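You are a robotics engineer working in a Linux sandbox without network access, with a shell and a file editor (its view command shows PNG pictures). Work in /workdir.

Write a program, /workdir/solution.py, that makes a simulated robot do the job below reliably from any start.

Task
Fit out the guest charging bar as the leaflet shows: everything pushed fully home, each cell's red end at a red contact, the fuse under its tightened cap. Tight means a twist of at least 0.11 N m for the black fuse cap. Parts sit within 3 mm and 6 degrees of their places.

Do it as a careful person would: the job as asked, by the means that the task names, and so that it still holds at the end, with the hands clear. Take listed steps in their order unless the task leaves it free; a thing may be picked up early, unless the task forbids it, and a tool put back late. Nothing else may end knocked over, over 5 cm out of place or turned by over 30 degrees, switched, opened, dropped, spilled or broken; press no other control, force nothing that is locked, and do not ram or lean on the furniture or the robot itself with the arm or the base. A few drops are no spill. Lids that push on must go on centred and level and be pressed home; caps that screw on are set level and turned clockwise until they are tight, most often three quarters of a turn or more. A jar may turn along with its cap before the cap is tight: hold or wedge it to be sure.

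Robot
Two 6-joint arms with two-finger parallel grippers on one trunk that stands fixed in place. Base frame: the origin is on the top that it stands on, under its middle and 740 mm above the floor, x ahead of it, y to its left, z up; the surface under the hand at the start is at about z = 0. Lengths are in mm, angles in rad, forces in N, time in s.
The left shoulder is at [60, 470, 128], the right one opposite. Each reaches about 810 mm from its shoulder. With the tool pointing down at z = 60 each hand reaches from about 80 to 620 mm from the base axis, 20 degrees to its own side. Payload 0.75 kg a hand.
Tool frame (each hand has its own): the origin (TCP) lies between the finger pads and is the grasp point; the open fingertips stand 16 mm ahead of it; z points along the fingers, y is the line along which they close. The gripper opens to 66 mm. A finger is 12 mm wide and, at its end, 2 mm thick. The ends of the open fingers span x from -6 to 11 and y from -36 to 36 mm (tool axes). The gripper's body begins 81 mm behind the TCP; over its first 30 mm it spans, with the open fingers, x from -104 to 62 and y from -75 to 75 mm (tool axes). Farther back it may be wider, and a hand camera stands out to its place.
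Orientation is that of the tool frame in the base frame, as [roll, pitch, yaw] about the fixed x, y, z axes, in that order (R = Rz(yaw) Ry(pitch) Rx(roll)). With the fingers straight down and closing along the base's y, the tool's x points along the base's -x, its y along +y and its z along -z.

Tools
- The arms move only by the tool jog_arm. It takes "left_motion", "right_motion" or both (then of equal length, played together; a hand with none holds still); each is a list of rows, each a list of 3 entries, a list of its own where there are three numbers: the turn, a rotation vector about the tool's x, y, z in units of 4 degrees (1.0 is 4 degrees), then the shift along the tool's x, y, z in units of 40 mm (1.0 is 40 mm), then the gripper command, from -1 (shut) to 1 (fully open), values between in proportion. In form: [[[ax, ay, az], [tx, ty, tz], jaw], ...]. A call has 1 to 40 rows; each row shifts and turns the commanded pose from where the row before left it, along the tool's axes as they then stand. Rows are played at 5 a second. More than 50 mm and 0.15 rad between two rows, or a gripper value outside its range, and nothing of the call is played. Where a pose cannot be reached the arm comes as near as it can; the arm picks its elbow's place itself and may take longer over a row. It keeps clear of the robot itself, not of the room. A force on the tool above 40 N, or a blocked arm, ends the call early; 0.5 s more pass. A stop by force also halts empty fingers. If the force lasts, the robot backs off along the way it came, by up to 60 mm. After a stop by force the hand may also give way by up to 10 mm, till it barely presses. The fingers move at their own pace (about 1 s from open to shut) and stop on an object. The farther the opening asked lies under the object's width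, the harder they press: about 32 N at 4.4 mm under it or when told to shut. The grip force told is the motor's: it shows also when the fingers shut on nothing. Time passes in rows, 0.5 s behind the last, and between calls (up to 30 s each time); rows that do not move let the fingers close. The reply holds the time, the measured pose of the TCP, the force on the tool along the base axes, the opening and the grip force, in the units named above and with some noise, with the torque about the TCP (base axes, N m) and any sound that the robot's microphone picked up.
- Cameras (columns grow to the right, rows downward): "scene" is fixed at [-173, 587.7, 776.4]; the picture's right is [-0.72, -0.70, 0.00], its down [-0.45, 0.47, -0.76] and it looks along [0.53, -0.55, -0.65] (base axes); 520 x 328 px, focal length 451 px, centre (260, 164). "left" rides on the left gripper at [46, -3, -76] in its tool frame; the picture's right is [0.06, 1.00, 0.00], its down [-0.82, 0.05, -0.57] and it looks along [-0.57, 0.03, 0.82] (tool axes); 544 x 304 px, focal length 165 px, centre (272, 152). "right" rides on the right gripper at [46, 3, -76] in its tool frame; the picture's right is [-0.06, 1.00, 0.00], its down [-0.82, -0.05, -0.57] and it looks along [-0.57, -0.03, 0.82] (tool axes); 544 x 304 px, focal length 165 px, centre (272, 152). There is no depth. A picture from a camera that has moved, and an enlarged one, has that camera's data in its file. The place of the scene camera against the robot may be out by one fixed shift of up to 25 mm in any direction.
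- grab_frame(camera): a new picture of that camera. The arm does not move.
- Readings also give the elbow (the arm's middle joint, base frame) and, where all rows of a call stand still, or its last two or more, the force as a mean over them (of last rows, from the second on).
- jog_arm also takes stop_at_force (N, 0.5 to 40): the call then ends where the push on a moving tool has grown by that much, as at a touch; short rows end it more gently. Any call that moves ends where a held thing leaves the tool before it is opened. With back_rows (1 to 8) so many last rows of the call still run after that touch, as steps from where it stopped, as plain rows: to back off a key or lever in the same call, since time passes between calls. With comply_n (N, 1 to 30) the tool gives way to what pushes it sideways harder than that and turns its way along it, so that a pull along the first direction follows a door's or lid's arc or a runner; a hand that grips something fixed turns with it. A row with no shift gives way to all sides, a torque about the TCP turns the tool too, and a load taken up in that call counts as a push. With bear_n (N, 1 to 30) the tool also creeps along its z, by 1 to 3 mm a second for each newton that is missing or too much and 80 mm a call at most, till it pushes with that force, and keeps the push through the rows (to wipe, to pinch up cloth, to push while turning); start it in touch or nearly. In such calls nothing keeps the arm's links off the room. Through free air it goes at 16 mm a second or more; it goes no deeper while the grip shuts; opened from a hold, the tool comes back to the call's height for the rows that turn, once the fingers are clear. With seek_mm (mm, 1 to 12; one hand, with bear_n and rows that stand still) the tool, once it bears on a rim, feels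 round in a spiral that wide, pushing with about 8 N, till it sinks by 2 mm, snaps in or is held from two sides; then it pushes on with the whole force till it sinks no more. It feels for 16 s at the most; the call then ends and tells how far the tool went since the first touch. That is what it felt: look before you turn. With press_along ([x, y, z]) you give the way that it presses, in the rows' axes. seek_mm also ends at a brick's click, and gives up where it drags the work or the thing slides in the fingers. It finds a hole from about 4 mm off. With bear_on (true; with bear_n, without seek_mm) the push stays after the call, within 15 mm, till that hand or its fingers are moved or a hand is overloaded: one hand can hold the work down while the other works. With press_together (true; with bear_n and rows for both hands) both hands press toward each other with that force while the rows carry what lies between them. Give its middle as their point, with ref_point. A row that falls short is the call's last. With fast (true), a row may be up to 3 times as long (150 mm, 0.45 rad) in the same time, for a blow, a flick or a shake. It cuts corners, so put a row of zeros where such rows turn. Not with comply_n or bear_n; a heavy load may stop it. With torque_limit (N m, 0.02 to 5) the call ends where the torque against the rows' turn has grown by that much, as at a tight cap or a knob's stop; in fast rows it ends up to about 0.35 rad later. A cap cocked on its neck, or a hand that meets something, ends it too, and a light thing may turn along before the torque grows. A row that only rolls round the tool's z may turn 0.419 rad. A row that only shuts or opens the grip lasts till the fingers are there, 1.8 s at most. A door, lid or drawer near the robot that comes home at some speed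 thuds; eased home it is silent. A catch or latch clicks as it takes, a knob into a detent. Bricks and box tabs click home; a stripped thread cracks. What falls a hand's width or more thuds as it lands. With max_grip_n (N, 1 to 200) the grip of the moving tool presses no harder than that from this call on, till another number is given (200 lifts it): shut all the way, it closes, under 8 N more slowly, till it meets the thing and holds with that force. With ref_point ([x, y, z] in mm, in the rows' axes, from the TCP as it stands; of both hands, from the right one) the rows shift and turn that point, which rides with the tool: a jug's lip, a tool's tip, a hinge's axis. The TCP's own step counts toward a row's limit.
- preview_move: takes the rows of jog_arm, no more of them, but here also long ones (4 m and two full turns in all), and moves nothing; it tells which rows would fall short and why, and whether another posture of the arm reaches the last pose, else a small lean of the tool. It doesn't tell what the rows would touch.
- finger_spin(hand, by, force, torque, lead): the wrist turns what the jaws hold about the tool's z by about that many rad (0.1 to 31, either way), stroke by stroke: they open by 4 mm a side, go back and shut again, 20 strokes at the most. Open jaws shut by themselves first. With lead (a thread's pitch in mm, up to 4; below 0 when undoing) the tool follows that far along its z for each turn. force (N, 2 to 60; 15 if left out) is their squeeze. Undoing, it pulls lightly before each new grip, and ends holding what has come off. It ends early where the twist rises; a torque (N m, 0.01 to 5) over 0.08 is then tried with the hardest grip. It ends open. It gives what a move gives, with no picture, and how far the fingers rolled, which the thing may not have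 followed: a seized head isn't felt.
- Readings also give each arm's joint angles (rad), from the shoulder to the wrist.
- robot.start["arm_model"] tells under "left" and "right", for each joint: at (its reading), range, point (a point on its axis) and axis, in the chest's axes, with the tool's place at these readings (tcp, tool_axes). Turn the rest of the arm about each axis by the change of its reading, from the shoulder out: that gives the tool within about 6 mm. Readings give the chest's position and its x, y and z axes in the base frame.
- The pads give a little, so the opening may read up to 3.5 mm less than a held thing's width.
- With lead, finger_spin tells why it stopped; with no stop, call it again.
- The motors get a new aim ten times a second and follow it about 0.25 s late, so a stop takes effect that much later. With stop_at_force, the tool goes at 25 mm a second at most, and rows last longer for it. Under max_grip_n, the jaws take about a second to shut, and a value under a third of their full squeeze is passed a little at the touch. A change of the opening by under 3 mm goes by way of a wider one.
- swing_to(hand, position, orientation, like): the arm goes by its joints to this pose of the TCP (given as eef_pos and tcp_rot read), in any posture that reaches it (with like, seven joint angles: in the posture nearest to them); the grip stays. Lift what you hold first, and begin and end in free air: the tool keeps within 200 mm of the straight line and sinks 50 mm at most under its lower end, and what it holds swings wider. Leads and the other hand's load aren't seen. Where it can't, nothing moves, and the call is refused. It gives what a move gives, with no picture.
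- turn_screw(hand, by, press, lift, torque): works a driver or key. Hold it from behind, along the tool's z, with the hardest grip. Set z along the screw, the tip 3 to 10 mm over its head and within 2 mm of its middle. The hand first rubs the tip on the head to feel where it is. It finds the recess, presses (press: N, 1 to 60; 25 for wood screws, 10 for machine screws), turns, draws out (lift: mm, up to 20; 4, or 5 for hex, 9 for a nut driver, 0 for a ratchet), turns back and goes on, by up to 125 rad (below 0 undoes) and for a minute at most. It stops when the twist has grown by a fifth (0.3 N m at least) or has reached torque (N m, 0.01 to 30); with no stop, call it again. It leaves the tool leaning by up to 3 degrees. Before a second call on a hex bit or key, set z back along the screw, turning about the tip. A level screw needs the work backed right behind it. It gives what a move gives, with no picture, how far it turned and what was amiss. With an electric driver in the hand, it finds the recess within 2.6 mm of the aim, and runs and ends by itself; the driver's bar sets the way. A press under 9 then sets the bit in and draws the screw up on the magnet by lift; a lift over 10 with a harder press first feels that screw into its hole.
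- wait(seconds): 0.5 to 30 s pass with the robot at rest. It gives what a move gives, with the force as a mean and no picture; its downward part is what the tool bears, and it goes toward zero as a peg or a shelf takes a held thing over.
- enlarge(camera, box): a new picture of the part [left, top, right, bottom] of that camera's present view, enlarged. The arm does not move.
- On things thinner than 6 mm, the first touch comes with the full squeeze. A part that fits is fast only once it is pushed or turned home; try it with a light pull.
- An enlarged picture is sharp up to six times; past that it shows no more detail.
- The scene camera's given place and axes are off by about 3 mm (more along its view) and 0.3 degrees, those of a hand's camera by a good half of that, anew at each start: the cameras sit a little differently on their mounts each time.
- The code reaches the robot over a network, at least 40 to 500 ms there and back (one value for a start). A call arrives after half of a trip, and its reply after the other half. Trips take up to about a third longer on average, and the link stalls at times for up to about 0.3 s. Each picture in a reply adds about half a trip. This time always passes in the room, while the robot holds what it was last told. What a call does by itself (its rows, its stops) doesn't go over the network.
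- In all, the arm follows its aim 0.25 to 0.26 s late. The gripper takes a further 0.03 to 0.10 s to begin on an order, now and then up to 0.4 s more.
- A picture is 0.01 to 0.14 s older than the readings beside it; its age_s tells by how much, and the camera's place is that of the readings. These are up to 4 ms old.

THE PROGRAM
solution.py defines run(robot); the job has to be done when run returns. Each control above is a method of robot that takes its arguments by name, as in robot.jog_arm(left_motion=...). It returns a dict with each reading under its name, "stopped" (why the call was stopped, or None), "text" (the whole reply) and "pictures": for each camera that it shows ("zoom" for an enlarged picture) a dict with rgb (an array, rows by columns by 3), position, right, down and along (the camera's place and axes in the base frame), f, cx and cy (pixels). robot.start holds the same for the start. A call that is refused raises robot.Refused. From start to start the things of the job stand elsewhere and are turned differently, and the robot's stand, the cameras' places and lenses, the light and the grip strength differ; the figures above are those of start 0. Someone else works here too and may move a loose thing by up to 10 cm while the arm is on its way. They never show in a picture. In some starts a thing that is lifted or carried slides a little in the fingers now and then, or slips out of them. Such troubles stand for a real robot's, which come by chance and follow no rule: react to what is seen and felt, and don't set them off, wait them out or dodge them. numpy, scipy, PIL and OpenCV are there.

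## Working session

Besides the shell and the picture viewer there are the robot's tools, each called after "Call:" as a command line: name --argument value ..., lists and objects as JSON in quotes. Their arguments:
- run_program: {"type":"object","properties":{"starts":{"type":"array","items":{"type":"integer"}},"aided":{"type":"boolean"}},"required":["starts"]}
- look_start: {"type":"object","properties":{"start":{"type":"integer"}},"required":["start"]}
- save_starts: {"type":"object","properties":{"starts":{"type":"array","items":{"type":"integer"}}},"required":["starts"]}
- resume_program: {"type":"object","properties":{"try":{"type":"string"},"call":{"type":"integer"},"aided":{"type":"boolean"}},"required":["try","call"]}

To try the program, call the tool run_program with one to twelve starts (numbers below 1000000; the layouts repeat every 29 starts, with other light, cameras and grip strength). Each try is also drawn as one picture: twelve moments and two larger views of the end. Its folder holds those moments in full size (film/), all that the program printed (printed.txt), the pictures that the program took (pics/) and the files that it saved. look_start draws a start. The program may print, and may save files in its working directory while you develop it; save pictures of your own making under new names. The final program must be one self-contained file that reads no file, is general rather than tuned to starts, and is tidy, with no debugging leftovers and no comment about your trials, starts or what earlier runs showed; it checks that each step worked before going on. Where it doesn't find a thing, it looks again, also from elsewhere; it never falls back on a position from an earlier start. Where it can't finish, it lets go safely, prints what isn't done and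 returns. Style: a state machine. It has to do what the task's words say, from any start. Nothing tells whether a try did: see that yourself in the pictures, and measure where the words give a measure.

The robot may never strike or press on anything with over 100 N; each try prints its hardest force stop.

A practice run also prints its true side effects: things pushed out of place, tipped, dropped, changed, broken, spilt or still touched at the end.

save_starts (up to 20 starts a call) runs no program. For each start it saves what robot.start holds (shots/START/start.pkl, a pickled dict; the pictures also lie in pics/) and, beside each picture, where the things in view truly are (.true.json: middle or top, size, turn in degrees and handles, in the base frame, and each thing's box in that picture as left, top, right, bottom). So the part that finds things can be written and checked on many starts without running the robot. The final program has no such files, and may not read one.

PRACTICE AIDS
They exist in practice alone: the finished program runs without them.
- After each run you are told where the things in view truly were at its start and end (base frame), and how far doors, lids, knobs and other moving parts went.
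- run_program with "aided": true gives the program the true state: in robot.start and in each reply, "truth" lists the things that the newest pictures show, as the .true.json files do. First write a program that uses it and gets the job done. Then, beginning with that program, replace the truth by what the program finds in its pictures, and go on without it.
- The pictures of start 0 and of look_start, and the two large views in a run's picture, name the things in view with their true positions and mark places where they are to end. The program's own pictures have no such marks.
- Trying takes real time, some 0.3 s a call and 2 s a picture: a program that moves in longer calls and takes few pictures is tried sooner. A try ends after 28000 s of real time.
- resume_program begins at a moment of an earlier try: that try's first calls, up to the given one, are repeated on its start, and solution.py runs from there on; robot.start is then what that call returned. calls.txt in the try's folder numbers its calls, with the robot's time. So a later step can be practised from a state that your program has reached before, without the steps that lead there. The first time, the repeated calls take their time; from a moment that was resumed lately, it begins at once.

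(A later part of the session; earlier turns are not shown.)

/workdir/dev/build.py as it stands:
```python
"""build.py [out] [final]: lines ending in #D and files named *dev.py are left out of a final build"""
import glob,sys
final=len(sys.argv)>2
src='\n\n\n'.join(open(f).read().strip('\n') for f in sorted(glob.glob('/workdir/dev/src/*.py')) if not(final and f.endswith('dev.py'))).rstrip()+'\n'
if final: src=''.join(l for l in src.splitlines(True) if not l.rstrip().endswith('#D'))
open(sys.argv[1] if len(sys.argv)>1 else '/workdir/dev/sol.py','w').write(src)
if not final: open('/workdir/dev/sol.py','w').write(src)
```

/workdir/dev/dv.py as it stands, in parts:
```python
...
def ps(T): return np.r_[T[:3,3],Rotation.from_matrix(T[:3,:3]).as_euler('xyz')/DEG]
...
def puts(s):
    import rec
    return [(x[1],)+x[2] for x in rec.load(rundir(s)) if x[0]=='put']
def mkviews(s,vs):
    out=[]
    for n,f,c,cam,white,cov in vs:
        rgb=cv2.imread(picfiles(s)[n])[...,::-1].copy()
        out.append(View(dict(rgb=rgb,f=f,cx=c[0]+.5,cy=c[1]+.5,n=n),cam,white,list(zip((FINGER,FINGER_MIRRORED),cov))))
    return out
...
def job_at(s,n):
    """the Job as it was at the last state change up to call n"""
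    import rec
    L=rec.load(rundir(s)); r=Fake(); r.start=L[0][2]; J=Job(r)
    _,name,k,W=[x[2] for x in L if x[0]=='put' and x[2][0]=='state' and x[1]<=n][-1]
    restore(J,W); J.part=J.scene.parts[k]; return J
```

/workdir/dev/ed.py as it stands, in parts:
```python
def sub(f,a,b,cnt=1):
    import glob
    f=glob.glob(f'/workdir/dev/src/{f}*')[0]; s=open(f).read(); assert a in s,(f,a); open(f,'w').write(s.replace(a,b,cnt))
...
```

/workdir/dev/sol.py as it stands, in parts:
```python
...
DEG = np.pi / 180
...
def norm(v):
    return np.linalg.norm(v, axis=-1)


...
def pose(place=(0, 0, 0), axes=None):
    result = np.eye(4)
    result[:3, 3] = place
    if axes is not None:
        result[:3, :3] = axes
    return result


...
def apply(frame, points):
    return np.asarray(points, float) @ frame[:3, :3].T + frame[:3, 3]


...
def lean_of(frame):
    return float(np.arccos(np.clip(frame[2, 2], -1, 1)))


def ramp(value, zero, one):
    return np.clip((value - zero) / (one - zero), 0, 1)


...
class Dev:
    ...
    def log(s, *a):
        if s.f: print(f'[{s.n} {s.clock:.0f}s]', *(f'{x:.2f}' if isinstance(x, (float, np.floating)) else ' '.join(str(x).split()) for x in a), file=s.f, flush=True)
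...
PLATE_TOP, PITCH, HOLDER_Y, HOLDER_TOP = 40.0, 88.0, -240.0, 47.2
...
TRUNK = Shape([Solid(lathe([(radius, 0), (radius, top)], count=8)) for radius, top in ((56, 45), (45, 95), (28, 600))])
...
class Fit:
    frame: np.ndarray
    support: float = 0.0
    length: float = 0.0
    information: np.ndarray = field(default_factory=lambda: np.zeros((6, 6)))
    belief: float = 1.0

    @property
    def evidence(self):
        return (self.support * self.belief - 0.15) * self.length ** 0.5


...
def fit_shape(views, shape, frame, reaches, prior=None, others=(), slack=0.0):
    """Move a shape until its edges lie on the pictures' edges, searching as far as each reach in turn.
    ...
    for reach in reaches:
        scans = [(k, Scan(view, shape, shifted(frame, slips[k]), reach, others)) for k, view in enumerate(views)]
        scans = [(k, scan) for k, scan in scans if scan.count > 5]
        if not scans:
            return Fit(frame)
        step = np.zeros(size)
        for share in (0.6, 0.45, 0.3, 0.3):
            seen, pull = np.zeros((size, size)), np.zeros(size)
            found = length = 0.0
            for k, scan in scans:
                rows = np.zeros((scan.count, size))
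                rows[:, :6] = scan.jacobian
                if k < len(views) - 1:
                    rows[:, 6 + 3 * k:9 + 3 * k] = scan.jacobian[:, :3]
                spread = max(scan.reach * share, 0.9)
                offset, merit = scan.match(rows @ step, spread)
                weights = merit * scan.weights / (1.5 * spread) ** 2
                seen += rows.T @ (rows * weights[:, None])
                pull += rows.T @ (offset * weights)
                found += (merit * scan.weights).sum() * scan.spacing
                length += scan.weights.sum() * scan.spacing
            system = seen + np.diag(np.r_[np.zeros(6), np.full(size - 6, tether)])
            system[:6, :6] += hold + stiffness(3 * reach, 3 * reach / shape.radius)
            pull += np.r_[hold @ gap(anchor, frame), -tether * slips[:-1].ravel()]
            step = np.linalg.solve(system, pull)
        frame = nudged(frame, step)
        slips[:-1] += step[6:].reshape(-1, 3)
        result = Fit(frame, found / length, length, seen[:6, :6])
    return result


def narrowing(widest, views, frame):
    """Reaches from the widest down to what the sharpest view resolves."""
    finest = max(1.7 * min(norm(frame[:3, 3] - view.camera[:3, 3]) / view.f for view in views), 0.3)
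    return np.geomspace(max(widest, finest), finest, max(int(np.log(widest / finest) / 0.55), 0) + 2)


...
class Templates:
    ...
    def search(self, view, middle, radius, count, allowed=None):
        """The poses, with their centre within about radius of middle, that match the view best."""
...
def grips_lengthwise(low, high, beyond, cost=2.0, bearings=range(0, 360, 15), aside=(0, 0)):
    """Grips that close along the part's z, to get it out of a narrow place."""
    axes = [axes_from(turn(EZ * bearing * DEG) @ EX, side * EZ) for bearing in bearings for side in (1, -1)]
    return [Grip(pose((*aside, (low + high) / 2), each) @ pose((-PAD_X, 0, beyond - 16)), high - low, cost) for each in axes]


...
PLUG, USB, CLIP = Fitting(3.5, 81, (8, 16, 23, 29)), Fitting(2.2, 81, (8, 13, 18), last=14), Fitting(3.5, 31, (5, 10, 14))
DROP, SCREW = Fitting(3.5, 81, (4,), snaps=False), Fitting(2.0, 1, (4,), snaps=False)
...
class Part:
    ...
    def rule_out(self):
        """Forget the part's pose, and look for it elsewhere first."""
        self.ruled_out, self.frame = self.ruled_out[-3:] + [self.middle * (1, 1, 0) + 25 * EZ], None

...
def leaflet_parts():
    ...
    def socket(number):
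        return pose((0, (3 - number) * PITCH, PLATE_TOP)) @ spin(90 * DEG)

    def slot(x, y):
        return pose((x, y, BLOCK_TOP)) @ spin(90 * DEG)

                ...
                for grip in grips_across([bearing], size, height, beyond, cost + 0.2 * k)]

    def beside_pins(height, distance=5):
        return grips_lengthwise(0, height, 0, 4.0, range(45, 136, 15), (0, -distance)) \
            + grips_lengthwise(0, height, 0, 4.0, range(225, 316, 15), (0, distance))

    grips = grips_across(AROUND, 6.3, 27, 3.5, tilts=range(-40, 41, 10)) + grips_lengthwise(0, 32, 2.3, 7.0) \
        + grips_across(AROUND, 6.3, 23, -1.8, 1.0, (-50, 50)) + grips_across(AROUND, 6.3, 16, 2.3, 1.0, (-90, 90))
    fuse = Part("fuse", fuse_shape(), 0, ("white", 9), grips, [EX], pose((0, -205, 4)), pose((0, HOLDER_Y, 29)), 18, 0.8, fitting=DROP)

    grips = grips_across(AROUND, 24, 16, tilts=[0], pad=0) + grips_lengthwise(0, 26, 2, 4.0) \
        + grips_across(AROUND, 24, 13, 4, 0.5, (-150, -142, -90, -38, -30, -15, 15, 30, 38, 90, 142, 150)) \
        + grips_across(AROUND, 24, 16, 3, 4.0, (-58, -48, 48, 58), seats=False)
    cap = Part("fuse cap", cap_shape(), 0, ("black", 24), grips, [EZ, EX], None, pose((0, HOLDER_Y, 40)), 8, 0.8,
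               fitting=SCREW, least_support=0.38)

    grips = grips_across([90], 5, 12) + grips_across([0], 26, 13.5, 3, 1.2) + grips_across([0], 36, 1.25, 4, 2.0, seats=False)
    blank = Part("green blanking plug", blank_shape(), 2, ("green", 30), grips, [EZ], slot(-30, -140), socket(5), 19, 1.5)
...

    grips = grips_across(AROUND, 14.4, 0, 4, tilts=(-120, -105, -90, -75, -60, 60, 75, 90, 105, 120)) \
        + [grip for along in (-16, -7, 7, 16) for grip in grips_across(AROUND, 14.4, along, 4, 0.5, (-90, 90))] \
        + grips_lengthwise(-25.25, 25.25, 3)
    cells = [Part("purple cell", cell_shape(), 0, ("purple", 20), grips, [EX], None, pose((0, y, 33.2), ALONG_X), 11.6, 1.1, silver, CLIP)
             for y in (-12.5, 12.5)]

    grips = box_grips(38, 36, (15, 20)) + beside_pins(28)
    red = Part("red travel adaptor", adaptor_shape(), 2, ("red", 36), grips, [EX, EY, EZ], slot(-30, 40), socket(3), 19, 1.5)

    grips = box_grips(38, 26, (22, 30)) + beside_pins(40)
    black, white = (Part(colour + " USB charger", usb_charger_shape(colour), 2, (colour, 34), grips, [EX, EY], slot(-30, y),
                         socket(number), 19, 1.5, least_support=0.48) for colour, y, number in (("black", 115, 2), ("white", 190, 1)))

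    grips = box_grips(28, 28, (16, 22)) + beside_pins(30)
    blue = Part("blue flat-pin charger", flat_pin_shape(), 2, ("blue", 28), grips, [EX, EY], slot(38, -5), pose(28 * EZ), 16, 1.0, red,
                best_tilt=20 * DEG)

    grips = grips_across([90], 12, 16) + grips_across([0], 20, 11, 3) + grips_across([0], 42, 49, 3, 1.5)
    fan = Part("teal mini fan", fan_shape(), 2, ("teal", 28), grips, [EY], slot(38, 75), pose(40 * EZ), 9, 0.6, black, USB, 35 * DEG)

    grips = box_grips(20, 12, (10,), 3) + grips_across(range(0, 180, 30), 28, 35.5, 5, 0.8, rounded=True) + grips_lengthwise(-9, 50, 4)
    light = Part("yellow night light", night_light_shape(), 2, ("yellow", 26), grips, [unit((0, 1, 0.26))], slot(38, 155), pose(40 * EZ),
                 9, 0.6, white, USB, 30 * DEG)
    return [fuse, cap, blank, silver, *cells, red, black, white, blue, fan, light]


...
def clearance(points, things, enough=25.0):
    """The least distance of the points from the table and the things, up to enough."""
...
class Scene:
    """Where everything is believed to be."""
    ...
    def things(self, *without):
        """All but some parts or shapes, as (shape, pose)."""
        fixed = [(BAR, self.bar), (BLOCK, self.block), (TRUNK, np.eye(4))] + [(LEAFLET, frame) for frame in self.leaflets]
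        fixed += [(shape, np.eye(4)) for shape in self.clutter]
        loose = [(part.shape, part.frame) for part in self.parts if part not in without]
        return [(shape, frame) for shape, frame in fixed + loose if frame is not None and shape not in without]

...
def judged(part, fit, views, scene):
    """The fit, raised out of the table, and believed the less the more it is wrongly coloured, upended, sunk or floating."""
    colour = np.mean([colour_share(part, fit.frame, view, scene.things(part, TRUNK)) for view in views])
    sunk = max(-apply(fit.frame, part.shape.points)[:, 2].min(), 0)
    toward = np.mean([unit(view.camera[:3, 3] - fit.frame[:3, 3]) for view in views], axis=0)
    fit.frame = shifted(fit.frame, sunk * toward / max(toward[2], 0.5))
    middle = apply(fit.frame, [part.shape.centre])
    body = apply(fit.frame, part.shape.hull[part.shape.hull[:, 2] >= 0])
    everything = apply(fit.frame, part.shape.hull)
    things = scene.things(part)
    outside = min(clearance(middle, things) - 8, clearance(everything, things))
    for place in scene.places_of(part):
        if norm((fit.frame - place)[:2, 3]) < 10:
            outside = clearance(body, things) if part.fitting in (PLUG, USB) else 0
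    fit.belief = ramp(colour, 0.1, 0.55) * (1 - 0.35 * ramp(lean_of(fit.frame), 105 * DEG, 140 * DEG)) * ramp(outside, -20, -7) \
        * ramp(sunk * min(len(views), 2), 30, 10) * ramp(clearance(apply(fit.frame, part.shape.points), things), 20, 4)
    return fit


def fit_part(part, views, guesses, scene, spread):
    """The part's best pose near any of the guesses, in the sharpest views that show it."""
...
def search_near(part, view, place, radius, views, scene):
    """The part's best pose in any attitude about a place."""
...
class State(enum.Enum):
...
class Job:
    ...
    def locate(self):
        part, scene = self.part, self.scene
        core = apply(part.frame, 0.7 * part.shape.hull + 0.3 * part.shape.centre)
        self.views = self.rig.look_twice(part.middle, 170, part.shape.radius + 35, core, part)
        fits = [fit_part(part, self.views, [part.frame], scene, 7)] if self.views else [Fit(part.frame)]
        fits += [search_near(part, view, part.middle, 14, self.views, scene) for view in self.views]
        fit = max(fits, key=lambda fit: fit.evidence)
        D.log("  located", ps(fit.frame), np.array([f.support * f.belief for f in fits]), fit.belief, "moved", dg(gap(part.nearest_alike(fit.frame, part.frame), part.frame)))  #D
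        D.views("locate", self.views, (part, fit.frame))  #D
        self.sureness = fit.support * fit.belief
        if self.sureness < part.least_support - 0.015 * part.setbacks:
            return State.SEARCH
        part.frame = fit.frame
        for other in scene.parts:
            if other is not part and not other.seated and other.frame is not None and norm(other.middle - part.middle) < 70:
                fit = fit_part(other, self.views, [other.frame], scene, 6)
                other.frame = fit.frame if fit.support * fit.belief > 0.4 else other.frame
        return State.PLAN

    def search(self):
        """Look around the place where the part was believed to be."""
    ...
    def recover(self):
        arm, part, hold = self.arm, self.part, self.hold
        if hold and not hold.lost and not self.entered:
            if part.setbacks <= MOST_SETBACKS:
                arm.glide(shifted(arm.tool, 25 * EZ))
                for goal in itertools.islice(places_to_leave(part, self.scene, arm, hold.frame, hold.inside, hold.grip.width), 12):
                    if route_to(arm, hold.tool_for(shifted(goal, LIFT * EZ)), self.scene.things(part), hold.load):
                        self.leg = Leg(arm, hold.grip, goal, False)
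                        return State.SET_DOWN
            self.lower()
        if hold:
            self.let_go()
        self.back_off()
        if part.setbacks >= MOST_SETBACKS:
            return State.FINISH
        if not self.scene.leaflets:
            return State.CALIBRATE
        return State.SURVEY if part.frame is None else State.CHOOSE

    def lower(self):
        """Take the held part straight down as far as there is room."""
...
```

View /tmp/m.jpg

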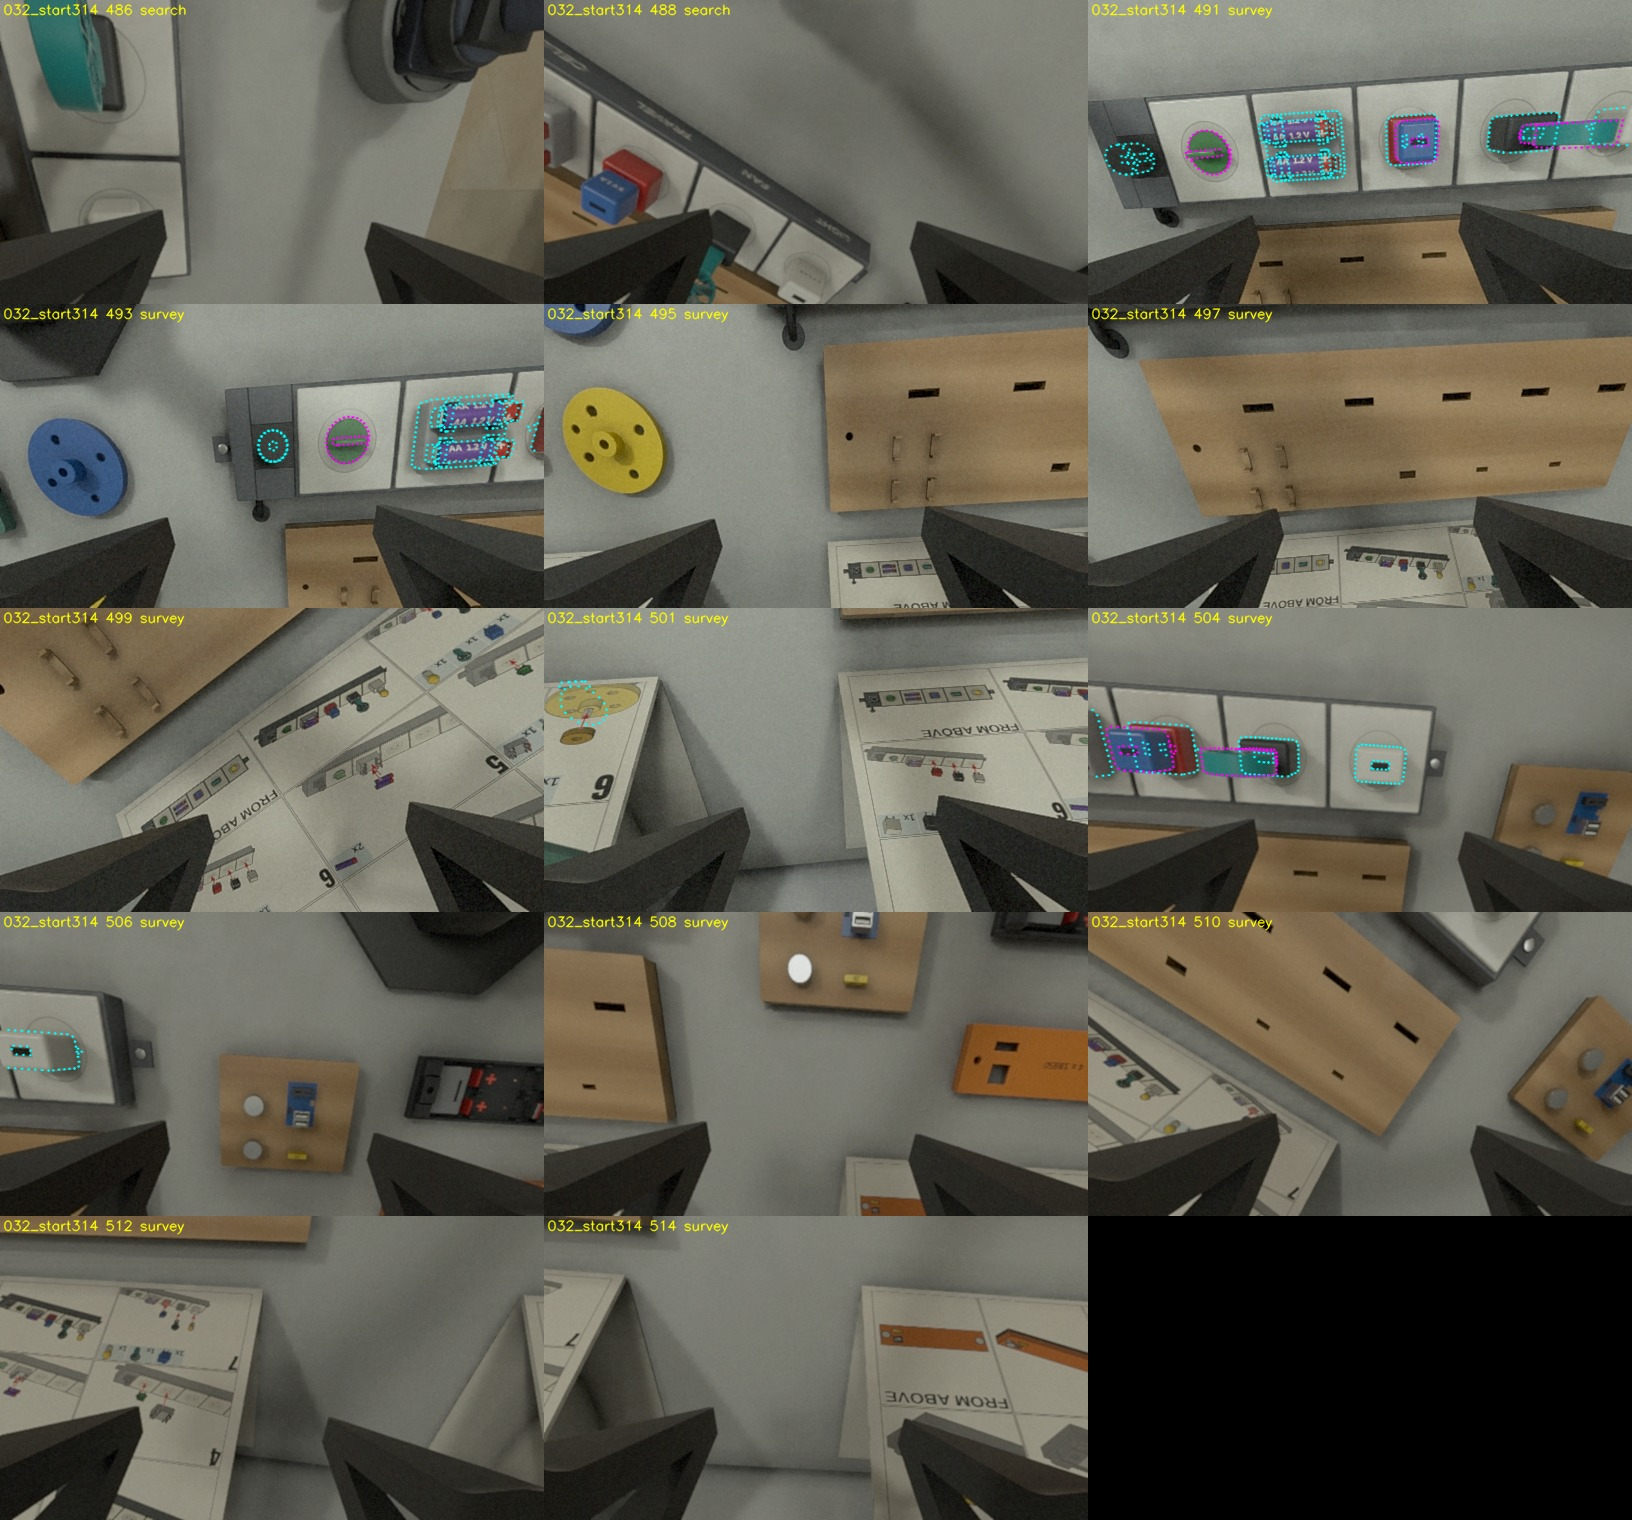

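```bash
cd /workdir/dev; cat > st9.py <<'E'
import glob,re,collections,numpy as np
S=collections.defaultdict(lambda:[[],[]]); G=collections.defaultdict(lambda:[0,0])
for f in sorted(glob.glob('../runs/0[12][0-9]_*/log.txt')+glob.glob('../runs/03[0-9]_*/log.txt')):
    if int(f.split('/')[2][:3])<17: continue
    name=None; sure=None; w=None; held=False
    for l in open(f):
        m=re.search(r'== (\w+) (.*) cpu',l)
        if m:
            name=m[2]
            if m[1] in('CARRY',) and sure is not None: S[name][0].append(sure); sure=None; G[(name,w)][0]+=1; held=True
            if m[1]=='LOCATE':
                if sure is not None: S[pn][1].append(sure)
                sure=None; held=False; pn=name
        m=re.search(r'located \[.*?\] \[(.*?)\]',l)
        if m: sure=max(map(float,m[1].split()))
        m=re.search(r'leg \w+ w ([\d.]+)',l)
        if m: w=round(float(m[1]))
        if held and 'SETBACK' in l and ('left the tool' in l or 'slipped' in l): G[(name,w)][1]+=1; held=False
for n,(a,b) in S.items(): print(n,len(a),np.sort(a)[:8],'median',np.median(a),'| failed',len(b),np.round(np.percentile(b,[10,25,50,75,90]),2) if b else '')
for k in sorted(G,key=str): print(k,G[k],end='; ')
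E
python3 st9.py
```

```text
Traceback (most recent call last):
  File "/workdir/dev/st9.py", line 15, in <module>
    if m: sure=max(map(float,m[1].split()))
               ~~~^^^^^^^^^^^^^^^^^^^^^^^^^
ValueError: could not convert string to float: '(np.float64(0.53),'
```

```bash
cd /workdir/dev; sed -i 's/if m: sure=max(map(float,m\[1\].split()))/if m and "float" not in m[1]: sure=max(map(float,m[1].split()))/' st9.py; python3 st9.py; cat src/40_arm.py | sed -n 95,214p
```

```text
fuse 109 [0.41 0.45 0.46 0.47 0.47 0.48 0.48 0.49] median 0.54 | failed 12 [0.44 0.46 0.47 0.5  0.54]
fuse cap 113 [0.48 0.51 0.52 0.53 0.54 0.54 0.55 0.56] median 0.6 | failed 16 [0.   0.22 0.34 0.58 0.65]
green blanking plug 118 [0.43 0.58 0.59 0.6  0.61 0.61 0.62 0.62] median 0.72 | failed 12 [0.55 0.62 0.66 0.67 0.68]
silver battery charger 107 [0.59 0.6  0.6  0.61 0.61 0.62 0.62 0.62] median 0.69 | failed 14 [0.35 0.68 0.71 0.74 0.75]
purple cell 224 [0.44 0.45 0.45 0.45 0.46 0.46 0.46 0.46] median 0.57 | failed 5 [0.21 0.53 0.6  0.67 0.71]
red travel adaptor 103 [0.54 0.56 0.56 0.56 0.57 0.57 0.58 0.58] median 0.62 | failed 1 [0.64 0.64 0.64 0.64 0.64]
black USB charger 138 [0.6  0.61 0.62 0.63 0.63 0.65 0.66 0.66] median 0.75 | failed 21 [0.   0.57 0.7  0.83 0.89]
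white USB charger 124 [0.59 0.6  0.61 0.61 0.63 0.64 0.64 0.65] median 0.73 | failed 28 [0.2  0.33 0.4  0.69 0.77]
blue flat-pin charger 116 [0.59 0.61 0.62 0.63 0.63 0.63 0.63 0.64] median 0.72 | failed 6 [0.08 0.18 0.26 0.59 0.7 ]
teal mini fan 99 [0.43 0.43 0.44 0.45 0.45 0.46 0.46 0.47] median 0.53 | failed 5 [0.47 0.47 0.63 0.64 0.65]
yellow night light 132 [0.59 0.59 0.61 0.62 0.63 0.63 0.63 0.64] median 0.75 | failed 47 [0.19 0.3  0.67 0.72 0.75]
('black USB charger', 26) [16, 0]; ('black USB charger', 38) [122, 3]; ('blue flat-pin charger', 28) [116, 0]; ('fuse cap', 24) [113, 0]; ('fuse', 6) [109, 0]; ('green blanking plug', 26) [30, 0]; ('green blanking plug', 36) [6, 0]; ('green blanking plug', 5) [82, 0]; ('purple cell', 14) [220, 2]; ('purple cell', 50) [4, 0]; ('red travel adaptor', 36) [6, 0]; ('red travel adaptor', 38) [97, 0]; ('silver battery charger', 50) [103, 4]; ('silver battery charger', 62) [4, 0]; ('teal mini fan', 12) [99, 0]; ('white USB charger', 38) [118, 0]; ('white USB charger', 40) [6, 0]; ('yellow night light', 12) [13, 0]; ('yellow night light', 20) [13, 0]; ('yellow night light', 28) [88, 1]; ('yellow night light', 59) [18, 2];         self.reply = getattr(self.robot, control)(**arguments)
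        self.read = self.read_pose()
        self.heard += str(self.reply.get("heard") or "")
        return self.reply

    def forget_command(self):
        self.commanded, self.sag = self.read, np.zeros(6)

    def play(self, commands, **options):
        """Command these poses in turn. Returns why the robot stopped early, if it did."""
        rows = []
        for command in commands:
            start, whole = self.commanded, gap(command, self.commanded)
            count = int(max(norm(whole[:3]) / 48, norm(whole[3:]) / 0.145)) + 1
            for k in range(count):
                step = inv(self.commanded) @ nudged(start, whole * (k + 1) / count)
                rows.append([(rotvec_of(step) / (4 * DEG)).round(5).tolist(), (step[:3, 3] / 40).round(5).tolist(), self.jaw])
                self.commanded = self.commanded @ step
            self.commanded = command
        for first in range(0, len(rows), 40):
            stopped = self.call("jog_arm", **{self.side + "_motion": rows[first:first + 40]}, **options)["stopped"]
            if stopped:
                self.forget_command()
                return stopped
        return None

    def swing(self, route, pace=36.0):
        """Go through these joint angles in free air."""
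        joints, commands = inverse(self.shoulder, self.commanded), []
        for goal in np.array(route) + self.sag:
            trial = [forward(self.shoulder, q) for q in np.linspace(joints, goal, 9)]
            steps = np.array([gap(b, a) for a, b in zip(trial, trial[1:])])
            count = int(8 * max(norm(steps[:, :3]).max() / pace, norm(steps[:, 3:]).max() / 0.135)) + 1
            commands += [forward(self.shoulder, q) for q in np.linspace(joints, goal, count + 1)[1:]]
            joints = goal
        stopped = self.play(commands + commands[-1:])
        if np.abs(self.joints - joints).max() > 3.5 * DEG:
            self.forget_command()
        return stopped

    def glide(self, goal, pace=8.0, push=None, rest=1, **options):
        """Go straight to a pose, each joint's command leading by what its friction takes up.

        A push (force, point) is built up on the way by bending the joints' springs."""
        start, whole = self.tool, gap(goal, self.tool)
        count = int(max(norm(whole[:3]), 300 * norm(whole[3:])) / pace) + 2
        shares = np.sin(np.linspace(0, np.pi / 2, count + 1))
        path = self.joints_for(np.array([nudged(start, whole * share) for share in shares]))
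        reach = norm(goal[:2, 3] - self.shoulder[:2])
        ways = np.clip(np.diff(path, axis=0) / np.diff(shares)[:, None] / (0.05 * DEG), -1, 1)
        commands = path[1:] + self.sag - DROOP_BY_REACH * (reach - 290) + ways * (FRICTION + FRICTION_BY_REACH * reach)
        if push is not None:
            force, point = push
            wrench = np.r_[force, np.cross(point - goal[:3, 3], force)]
            commands += shares[1:, None] * (wrench @ jacobian(self.shoulder, path[-1] + self.offsets)) / SPRINGS
        commands = [forward(self.shoulder, joints) for joints in commands]
        stopped = self.play(commands + commands[-1:] * rest, **options)
        if push is None and not stopped:
            self.learn_sag(path[-1], np.where(np.abs(path[-1] - path[0]) > 0.6 * DEG, 0.8, 0.45))
        return stopped

    def learn_sag(self, wanted, gains):
        """Add to the commands what the joints fall short, as far as it shows at the tool."""
        effect = jacobian(self.shoulder, wanted) * np.repeat([1, 120], 3)[:, None]
        weight = effect.T @ effect
        short = np.linalg.solve(weight + 90 ** 2 * np.eye(6), weight @ (wanted - self.joints))
        self.sag += np.clip(gains * short, -DEG, DEG)

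    def miss(self, goal, point):
        """By how much a point that rides with the tool, given where it is at the goal, falls short of that."""
        return point - apply(self.tool @ inv(goal), point)

    def settle(self, goal, point, tolerance):
        """Glide to a pose till a point that rides with the tool is there within the tolerance, or the hand is held up."""
        for _ in range(3):
            held_up = self.glide(goal) or norm(self.force) > MOST_FRICTION
            if held_up or norm(self.miss(goal, point) * (1, 1, 0.4)) < tolerance:
                break

    def roll(self, angle, **options):
        """Turn the hand about its own axis."""
        count = int(abs(angle) / 0.14) + 1
        return self.play([self.commanded @ spin(angle * k / count) for k in [*range(1, count + 1), count]], **options)

    @property
    def force(self):
        return np.array(self.reply[self.side + "_force"])

    @property
    def bearing(self):
        """The force with which the tool is read to press down, in N."""
        return self.force[2]

    @property
    def twist(self):
        """The torque against the hand's clockwise roll, in N m."""
        return -float(self.read[:3, 2] @ self.reply[self.side + "_ft_torque"])

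    def set_jaw(self, opening, **options):
        self.jaw = float(np.clip(2 * opening / OPEN - 1, -1, 1))
        return self.play([self.commanded] * 2, **options)

    def view_from(self, tool, opening=None, picture=None):
        covers = fingers(inv(self.mount), self.opening if opening is None else opening)
        return View(picture or self.lens, tool @ self.mount, self.white, covers)

    def photograph(self, points):
        """An enlarged picture that takes in these points, as far as the camera sees them."""
        whole = self.view_from(self.tool)
        pixels = np.clip(whole.project(points)[0], 0, whole.size)
        half = whole.size / 2 * np.clip((np.ptp(pixels, axis=0) / whole.size).max(), 1 / 6, 1)
        middle = np.clip((pixels.min(0) + pixels.max(0)) / 2, half, whole.size - half)
        frame = np.rint(np.r_[middle - half, middle + half]).astype(int).tolist()
        reply = self.robot.enlarge(camera=self.side, box=frame)
        picture = reply["pictures"]["zoom"]
        picture["n"] = D.n  #D
        self.read = camera_of(picture) @ inv(self.told_mount)
        self.heard += str(reply.get("heard") or "")
        return self.view_from(self.tool, picture=picture)
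```

```bash
cd /workdir/dev; cp -r src src_bak6; cat ed.py; python3 - <<'E'
from ed import *
sub('30','''    belief: float = 1.0

    @property
    def evidence''','''    lopsided: float = 0.0   # 1 if all the edges found are on one side of the outline
    belief: float = 1.0

    @property
    def evidence''')
sub('30','found = length = 0.0','found = length = aside = 0.0')
sub('30','''                length += scan.weights.sum() * scan.spacing
''','''                length += scan.weights.sum() * scan.spacing
                aside += norm((merit - merit.mean()) * scan.weights @ scan.normals) * scan.spacing
''')
sub('30','Fit(frame, found / length, length, seen[:6, :6])','Fit(frame, found / length, length, seen[:6, :6], aside / (found + 1e-6))')
E
grep -n "Fit(" src/*.py | grep -v "Fit(frame)\|Fit(part.frame)" ; python3 build.py
cat > t_lop.py <<'E'
from dv import *
import collections
R=collections.defaultdict(list); P=Scene().parts
for d in sorted(glob.glob('../runs/029_*')+glob.glob('../runs/032_*')+glob.glob('../runs/027_*')+glob.glob('../runs/025_*')):
    s=os.path.basename(d)
    if not os.path.exists(d+'/log.txt'): continue
    try: X=puts(s)
    except Exception as e: print(s,e); continue
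    for x in X:
        if x[1]=='views' and x[2]=='locate' and x[3]:
            k,T=x[4][0]; V=mkviews(s,x[3]); W=[y for y in X if y[1]=='state' and y[0]<x[0]][-1][4]
            sc=Scene(); sc.parts=P; sc.bar,sc.block=W['bar'],W['block']
            for p,w in zip(P,W['parts']): p.frame=w[0]
            f=fit_shape(V,P[k].shape,T,narrowing(0.5,V,T)[-1:],None,sc.things(P[k],TRUNK),1.0)
            R[P[k].name+('*' if s=='032_start317' else '')].append((round(f.lopsided,2),round(f.support,2)))
    puts.cache_clear()
for k,v in R.items(): print(k,len(v),np.median([a for a,b in v]),[(float(a),float(b)) for a,b in sorted(v)[-12 if k.startswith('fuse') else -5:]])
E
time python3 t_lop.py
```

```text
def sub(f,a,b,cnt=1):
    import glob
    f=glob.glob(f'/workdir/dev/src/{f}*')[0]; s=open(f).read(); assert a in s,(f,a); open(f,'w').write(s.replace(a,b,cnt))
def between(f,a,z,b):
    """replace from a up to (not including) z"""
    import glob
    f=glob.glob(f'/workdir/dev/src/{f}*')[0]; s=open(f).read(); i=s.index(a); j=s.index(z,i+1); open(f,'w').write(s[:i]+b+s[j:])
src/30_vision.py:211:        result = Fit(frame, found / length, length, seen[:6, :6], aside / (found + 1e-6))
src/65_find.py:132:        return Fit(guesses[0])
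src/65_find.py:156:        return Fit(fits[0].frame)
src/65_find.py:180:    best, tried = Fit(pose()), []
fuse 47 0.18 [(0.22, 0.51), (0.22, 0.51), (0.23, 0.42), (0.23, 0.45), (0.24, 0.51), (0.25, 0.42), (0.25, 0.47), (0.25, 0.51), (0.25, 0.52), (0.27, 0.34), (0.33, 0.46), (0.33, 0.48)]
fuse cap 50 0.1 [(0.12, 0.61), (0.13, 0.41), (0.13, 0.5), (0.13, 0.5), (0.13, 0.55), (0.13, 0.57), (0.15, 0.52), (0.16, 0.52), (0.16, 0.57), (0.17, 0.49), (0.17, 0.51), (0.18, 0.53)]
green blanking plug 58 0.08 [(0.16, 0.53), (0.17, 0.39), (0.18, 0.45), (0.24, 0.52), (0.32, 0.51)]
silver battery charger 50 0.08 [(0.12, 0.43), (0.12, 0.47), (0.13, 0.41), (0.14, 0.39), (0.53, 0.26)]
purple cell 101 0.16 [(0.27, 0.48), (0.29, 0.52), (0.3, 0.42), (0.3, 0.47), (0.31, 0.5)]
red travel adaptor 47 0.23 [(0.31, 0.38), (0.31, 0.39), (0.32, 0.38), (0.32, 0.41), (0.33, 0.38)]
black USB charger 58 0.095 [(0.18, 0.69), (0.19, 0.6), (0.21, 0.49), (0.21, 0.64), (0.29, 0.05)]
white USB charger 73 0.08 [(0.38, 0.2), (0.4, 0.27), (0.58, 0.31), (0.7, 0.19), (0.73, 0.06)]
blue flat-pin charger 60 0.14 [(0.22, 0.58), (0.22, 0.64), (0.23, 0.52), (0.27, 0.07), (0.35, 0.4)]
teal mini fan 48 0.185 [(0.32, 0.41), (0.32, 0.43), (0.32, 0.5), (0.35, 0.42), (0.44, 0.32)]
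yellow night light 83 0.08 [(0.45, 0.14), (0.47, 0.1), (0.47, 0.18), (0.58, 0.24), (0.62, 0.27)]
fuse* 12 0.445 [(0.29, 0.36), (0.39, 0.48), (0.4, 0.49), (0.41, 0.56), (0.43, 0.47), (0.44, 0.47), (0.45, 0.46), (0.46, 0.47), (0.48, 0.47), (0.51, 0.44), (0.58, 0.43), (0.65, 0.4)]
real	5m52.981s
user	5m49.479s
sys	0m1.557s
```

```bash
cd /workdir/dev; python3 - <<'E'
from ed import *
sub('65','''* ramp(clearance(apply(fit.frame, part.shape.points), things), 20, 4)
    return fit
''','''* ramp(clearance(apply(fit.frame, part.shape.points), things), 20, 4)
    if part.fitting is DROP:    # any straight edge would do for one side of the thin, colourless fuse
        fit.belief *= ramp(fit.lopsided, 0.7, 0.28)
    return fit
''')
sub('60','''pose((0, HOLDER_Y, 29)), 18, 0.8, fitting=DROP)''','''pose((0, HOLDER_Y, 29)), 18, 0.8,
                fitting=DROP, least_support=0.34)''')
sub('60','''slot(-30, 40), socket(3), 19, 1.5)''','''slot(-30, 40), socket(3), 19, 1.5,
               least_support=0.38)''')
sub('60','''best_tilt=20 * DEG)''','''best_tilt=20 * DEG, least_support=0.4)''')
sub('60','''9, 0.6, white, USB, 30 * DEG)''','''9, 0.6, white, USB, 30 * DEG, 0.42)''')
sub('80','''if self.sureness < part.least_support - 0.015 * part.setbacks:''','''if self.sureness < part.least_support * (1 - 0.02 * part.setbacks):''')
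sub('80','''        if not self.scene.leaflets:
            return State.CALIBRATE
''','''        if not self.scene.leaflets:
            return State.CALIBRATE
        if part.setbacks % 4 == 3 and part.frame is not None and not hold and not part.doubts and self.sureness < 0.55:
            part.rule_out()
''')
sub('60','''rounded=True) + grips_lengthwise(-9, 50, 4)''','''rounded=True) \\
        + grips_lengthwise(-9, 50, 4, 3.5)''')
E
python3 build.py
cat > t_loc.py <<'E'
from dv import *
def redo(s,only=0,show=None):
    X=puts(s)
    for x in X:
        if x[1]=='views' and x[2]=='locate' and x[3] and x[4][0][0]==only:
            J=job_at(s,x[0]-1); part,scene=J.part,J.scene; V=mkviews(s,x[3])
            if part.frame is None: continue
            fits=[fit_part(part,V,[part.frame],scene,7)]+[search_near(part,v,part.middle,14,V,scene) for v in V]
            f=max(fits,key=lambda f:f.evidence)
            print(s,x[0],ps(f.frame)[:3].round(0),'lean',round(lean_of(f.frame)/DEG),'diff',round(norm(apply(f.frame,part.shape.centre)-apply(x[4][0][1],part.shape.centre)),1),np.array([(g.support*g.belief,g.evidence,g.lopsided) for g in fits]).ravel(),flush=True)
for s in sys.argv[1:]: redo(os.path.basename(s))
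E
(python3 t_loc.py 032_start317 > /tmp/a.txt &  python3 t_loc.py $(ls -d ../runs/032_* ../runs/029_* | grep -v 317) > /tmp/b.txt; wait); cat /tmp/a.txt /tmp/b.txt
```

```text
032_start317 46 [ 428. -146.    4.] lean 0 diff 16.9 [0.54 3.31 0.2  0.54 3.3  0.21 0.3  1.12 0.17]
032_start317 54 [ 451. -170.    3.] lean 90 diff 0.4 [0.58 3.77 0.25 0.46 4.   0.22 0.46 4.16 0.33]
032_start317 67 [ 420. -170.    4.] lean 92 diff 0.9 [0.4  3.3  0.36 0.33 2.43 0.38 0.33 2.34 0.41]
032_start317 81 [ 420. -170.    3.] lean 89 diff 2.9 [0.27 1.56 0.46 0.28 1.78 0.45 0.27 1.54 0.46]
032_start317 94 [ 405. -170.    3.] lean 90 diff 0.0 [ 0.15 -0.03  0.42  0.22  0.91  0.46  0.28  1.71  0.45]
032_start317 105 [ 435. -171.    7.] lean 97 diff 17.3 [0.26 1.43 0.46 0.32 2.25 0.33 0.27 1.58 0.46]
032_start317 119 [ 433. -165.    3.] lean 81 diff 1.3 [0.23 1.03 0.43 0.25 1.28 0.19 0.35 2.18 0.26]
032_start317 135 [ 440. -173.   34.] lean 49 diff 37.2 [ 0.09 -0.74  0.59  0.37  1.98  0.15  0.06 -1.14  0.57]
032_start317 145 [ 451. -169.    5.] lean 90 diff 2.0 [ 0.29  1.81  0.38  0.54  3.68  0.3   0.   -0.    0.  ]
032_start317 158 [ 448. -172.    8.] lean 89 diff 0.5 [0.41 3.5  0.35 0.45 3.93 0.33 0.44 3.91 0.32]
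032_start317 176 [ 444. -164.    3.] lean 80 diff 1.6 [ 0.29  1.55  0.35  0.15 -0.05  0.19  0.35  2.37  0.29]
032_start317 183 [ 430. -165.    3.] lean 75 diff 14.7 [0.3  2.02 0.44 0.33 2.39 0.36 0.53 2.95 0.15]
029_start300 47 [ 432. -243.    3.] lean 5 diff 0.0 [ 0.55  3.23  0.2   0.6   3.56  0.15  0.   -0.    0.  ]
029_start303 47 [ 433. -291.    5.] lean 0 diff 0.0 [0.53 3.19 0.17 0.53 3.09 0.14 0.54 3.26 0.15]
029_start306 47 [ 436. -191.    5.] lean 0 diff 0.0 [0.52 3.12 0.16 0.54 3.21 0.18 0.48 2.7  0.22]
029_start309 47 [ 422. -246.    4.] lean 5 diff 0.0 [0.54 3.25 0.13 0.53 3.13 0.14 0.48 2.75 0.19]
029_start312 46 [ 429. -145.    4.] lean 0 diff 0.0 [0.54 3.34 0.18 0.53 3.27 0.19 0.34 1.6  0.11]
029_start313 47 [ 382. -243.    5.] lean 4 diff 0.0 [0.53 3.18 0.2  0.54 3.21 0.21 0.55 3.37 0.15]
029_start315 47 [ 423. -189.    6.] lean 0 diff 0.0 [0.49 2.88 0.23 0.49 2.74 0.2  0.5  2.87 0.19]
029_start318 47 [ 424. -290.    4.] lean 6 diff 0.0 [0.52 3.19 0.19 0.59 3.55 0.12 0.38 1.82 0.25]
029_start324 47 [ 442. -165.    2.] lean 1 diff 0.0 [0.55 3.22 0.21 0.56 3.26 0.2  0.53 3.13 0.21]
029_start331 47 [ 391. -246.    7.] lean 17 diff 0.0 [0.59 3.25 0.21 0.53 2.56 0.15 0.59 3.41 0.15]
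029_start342 47 [ 382. -243.    5.] lean 4 diff 0.0 [0.56 3.44 0.13 0.59 3.56 0.13 0.35 1.88 0.21]
029_start353 47 [ 442. -167.    2.] lean 0 diff 0.0 [0.58 3.36 0.2  0.58 3.4  0.21 0.6  3.61 0.2 ]
032_start301 47 [ 383. -197.    2.] lean 7 diff 0.0 [0.52 3.16 0.12 0.57 3.24 0.18 0.25 0.79 0.23]
032_start302 47 [ 384. -241.    4.] lean 0 diff 0.0 [0.57 3.33 0.1  0.58 3.42 0.1  0.6  3.49 0.1 ]
032_start304 47 [ 378. -246.    5.] lean 1 diff 0.0 [0.53 3.12 0.2  0.49 2.85 0.21 0.5  2.84 0.19]
032_start305 47 [ 431. -202.    5.] lean 17 diff 4.6 [0.44 2.36 0.31 0.26 0.74 0.13 0.48 2.58 0.29]
032_start307 47 [ 434. -192.    4.] lean 0 diff 0.0 [0.54 3.16 0.19 0.51 2.92 0.25 0.51 2.95 0.2 ]
032_start308 47 [ 422. -298.    4.] lean 0 diff 0.0 [0.52 2.95 0.16 0.53 3.01 0.16 0.53 3.01 0.17]
032_start310 48 [429. -94.   3.] lean 0 diff 0.0 [0.5  3.02 0.22 0.5  3.07 0.24 0.3  1.66 0.1 ]
032_start311 47 [ 423. -196.    5.] lean 0 diff 0.0 [0.52 2.99 0.24 0.47 2.46 0.2  0.49 2.75 0.21]
032_start314 47 [ 377. -244.    3.] lean 0 diff 0.0 [0.45 2.34 0.24 0.36 1.51 0.19 0.44 2.28 0.25]
032_start316 46 [ 430. -142.    4.] lean 0 diff 0.0 [0.58 3.71 0.21 0.58 3.76 0.2  0.31 1.34 0.17]
032_start332 47 [ 429. -290.   12.] lean 0 diff 0.0 [0.28 1.06 0.38 0.25 0.72 0.08 0.37 2.05 0.18]
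```

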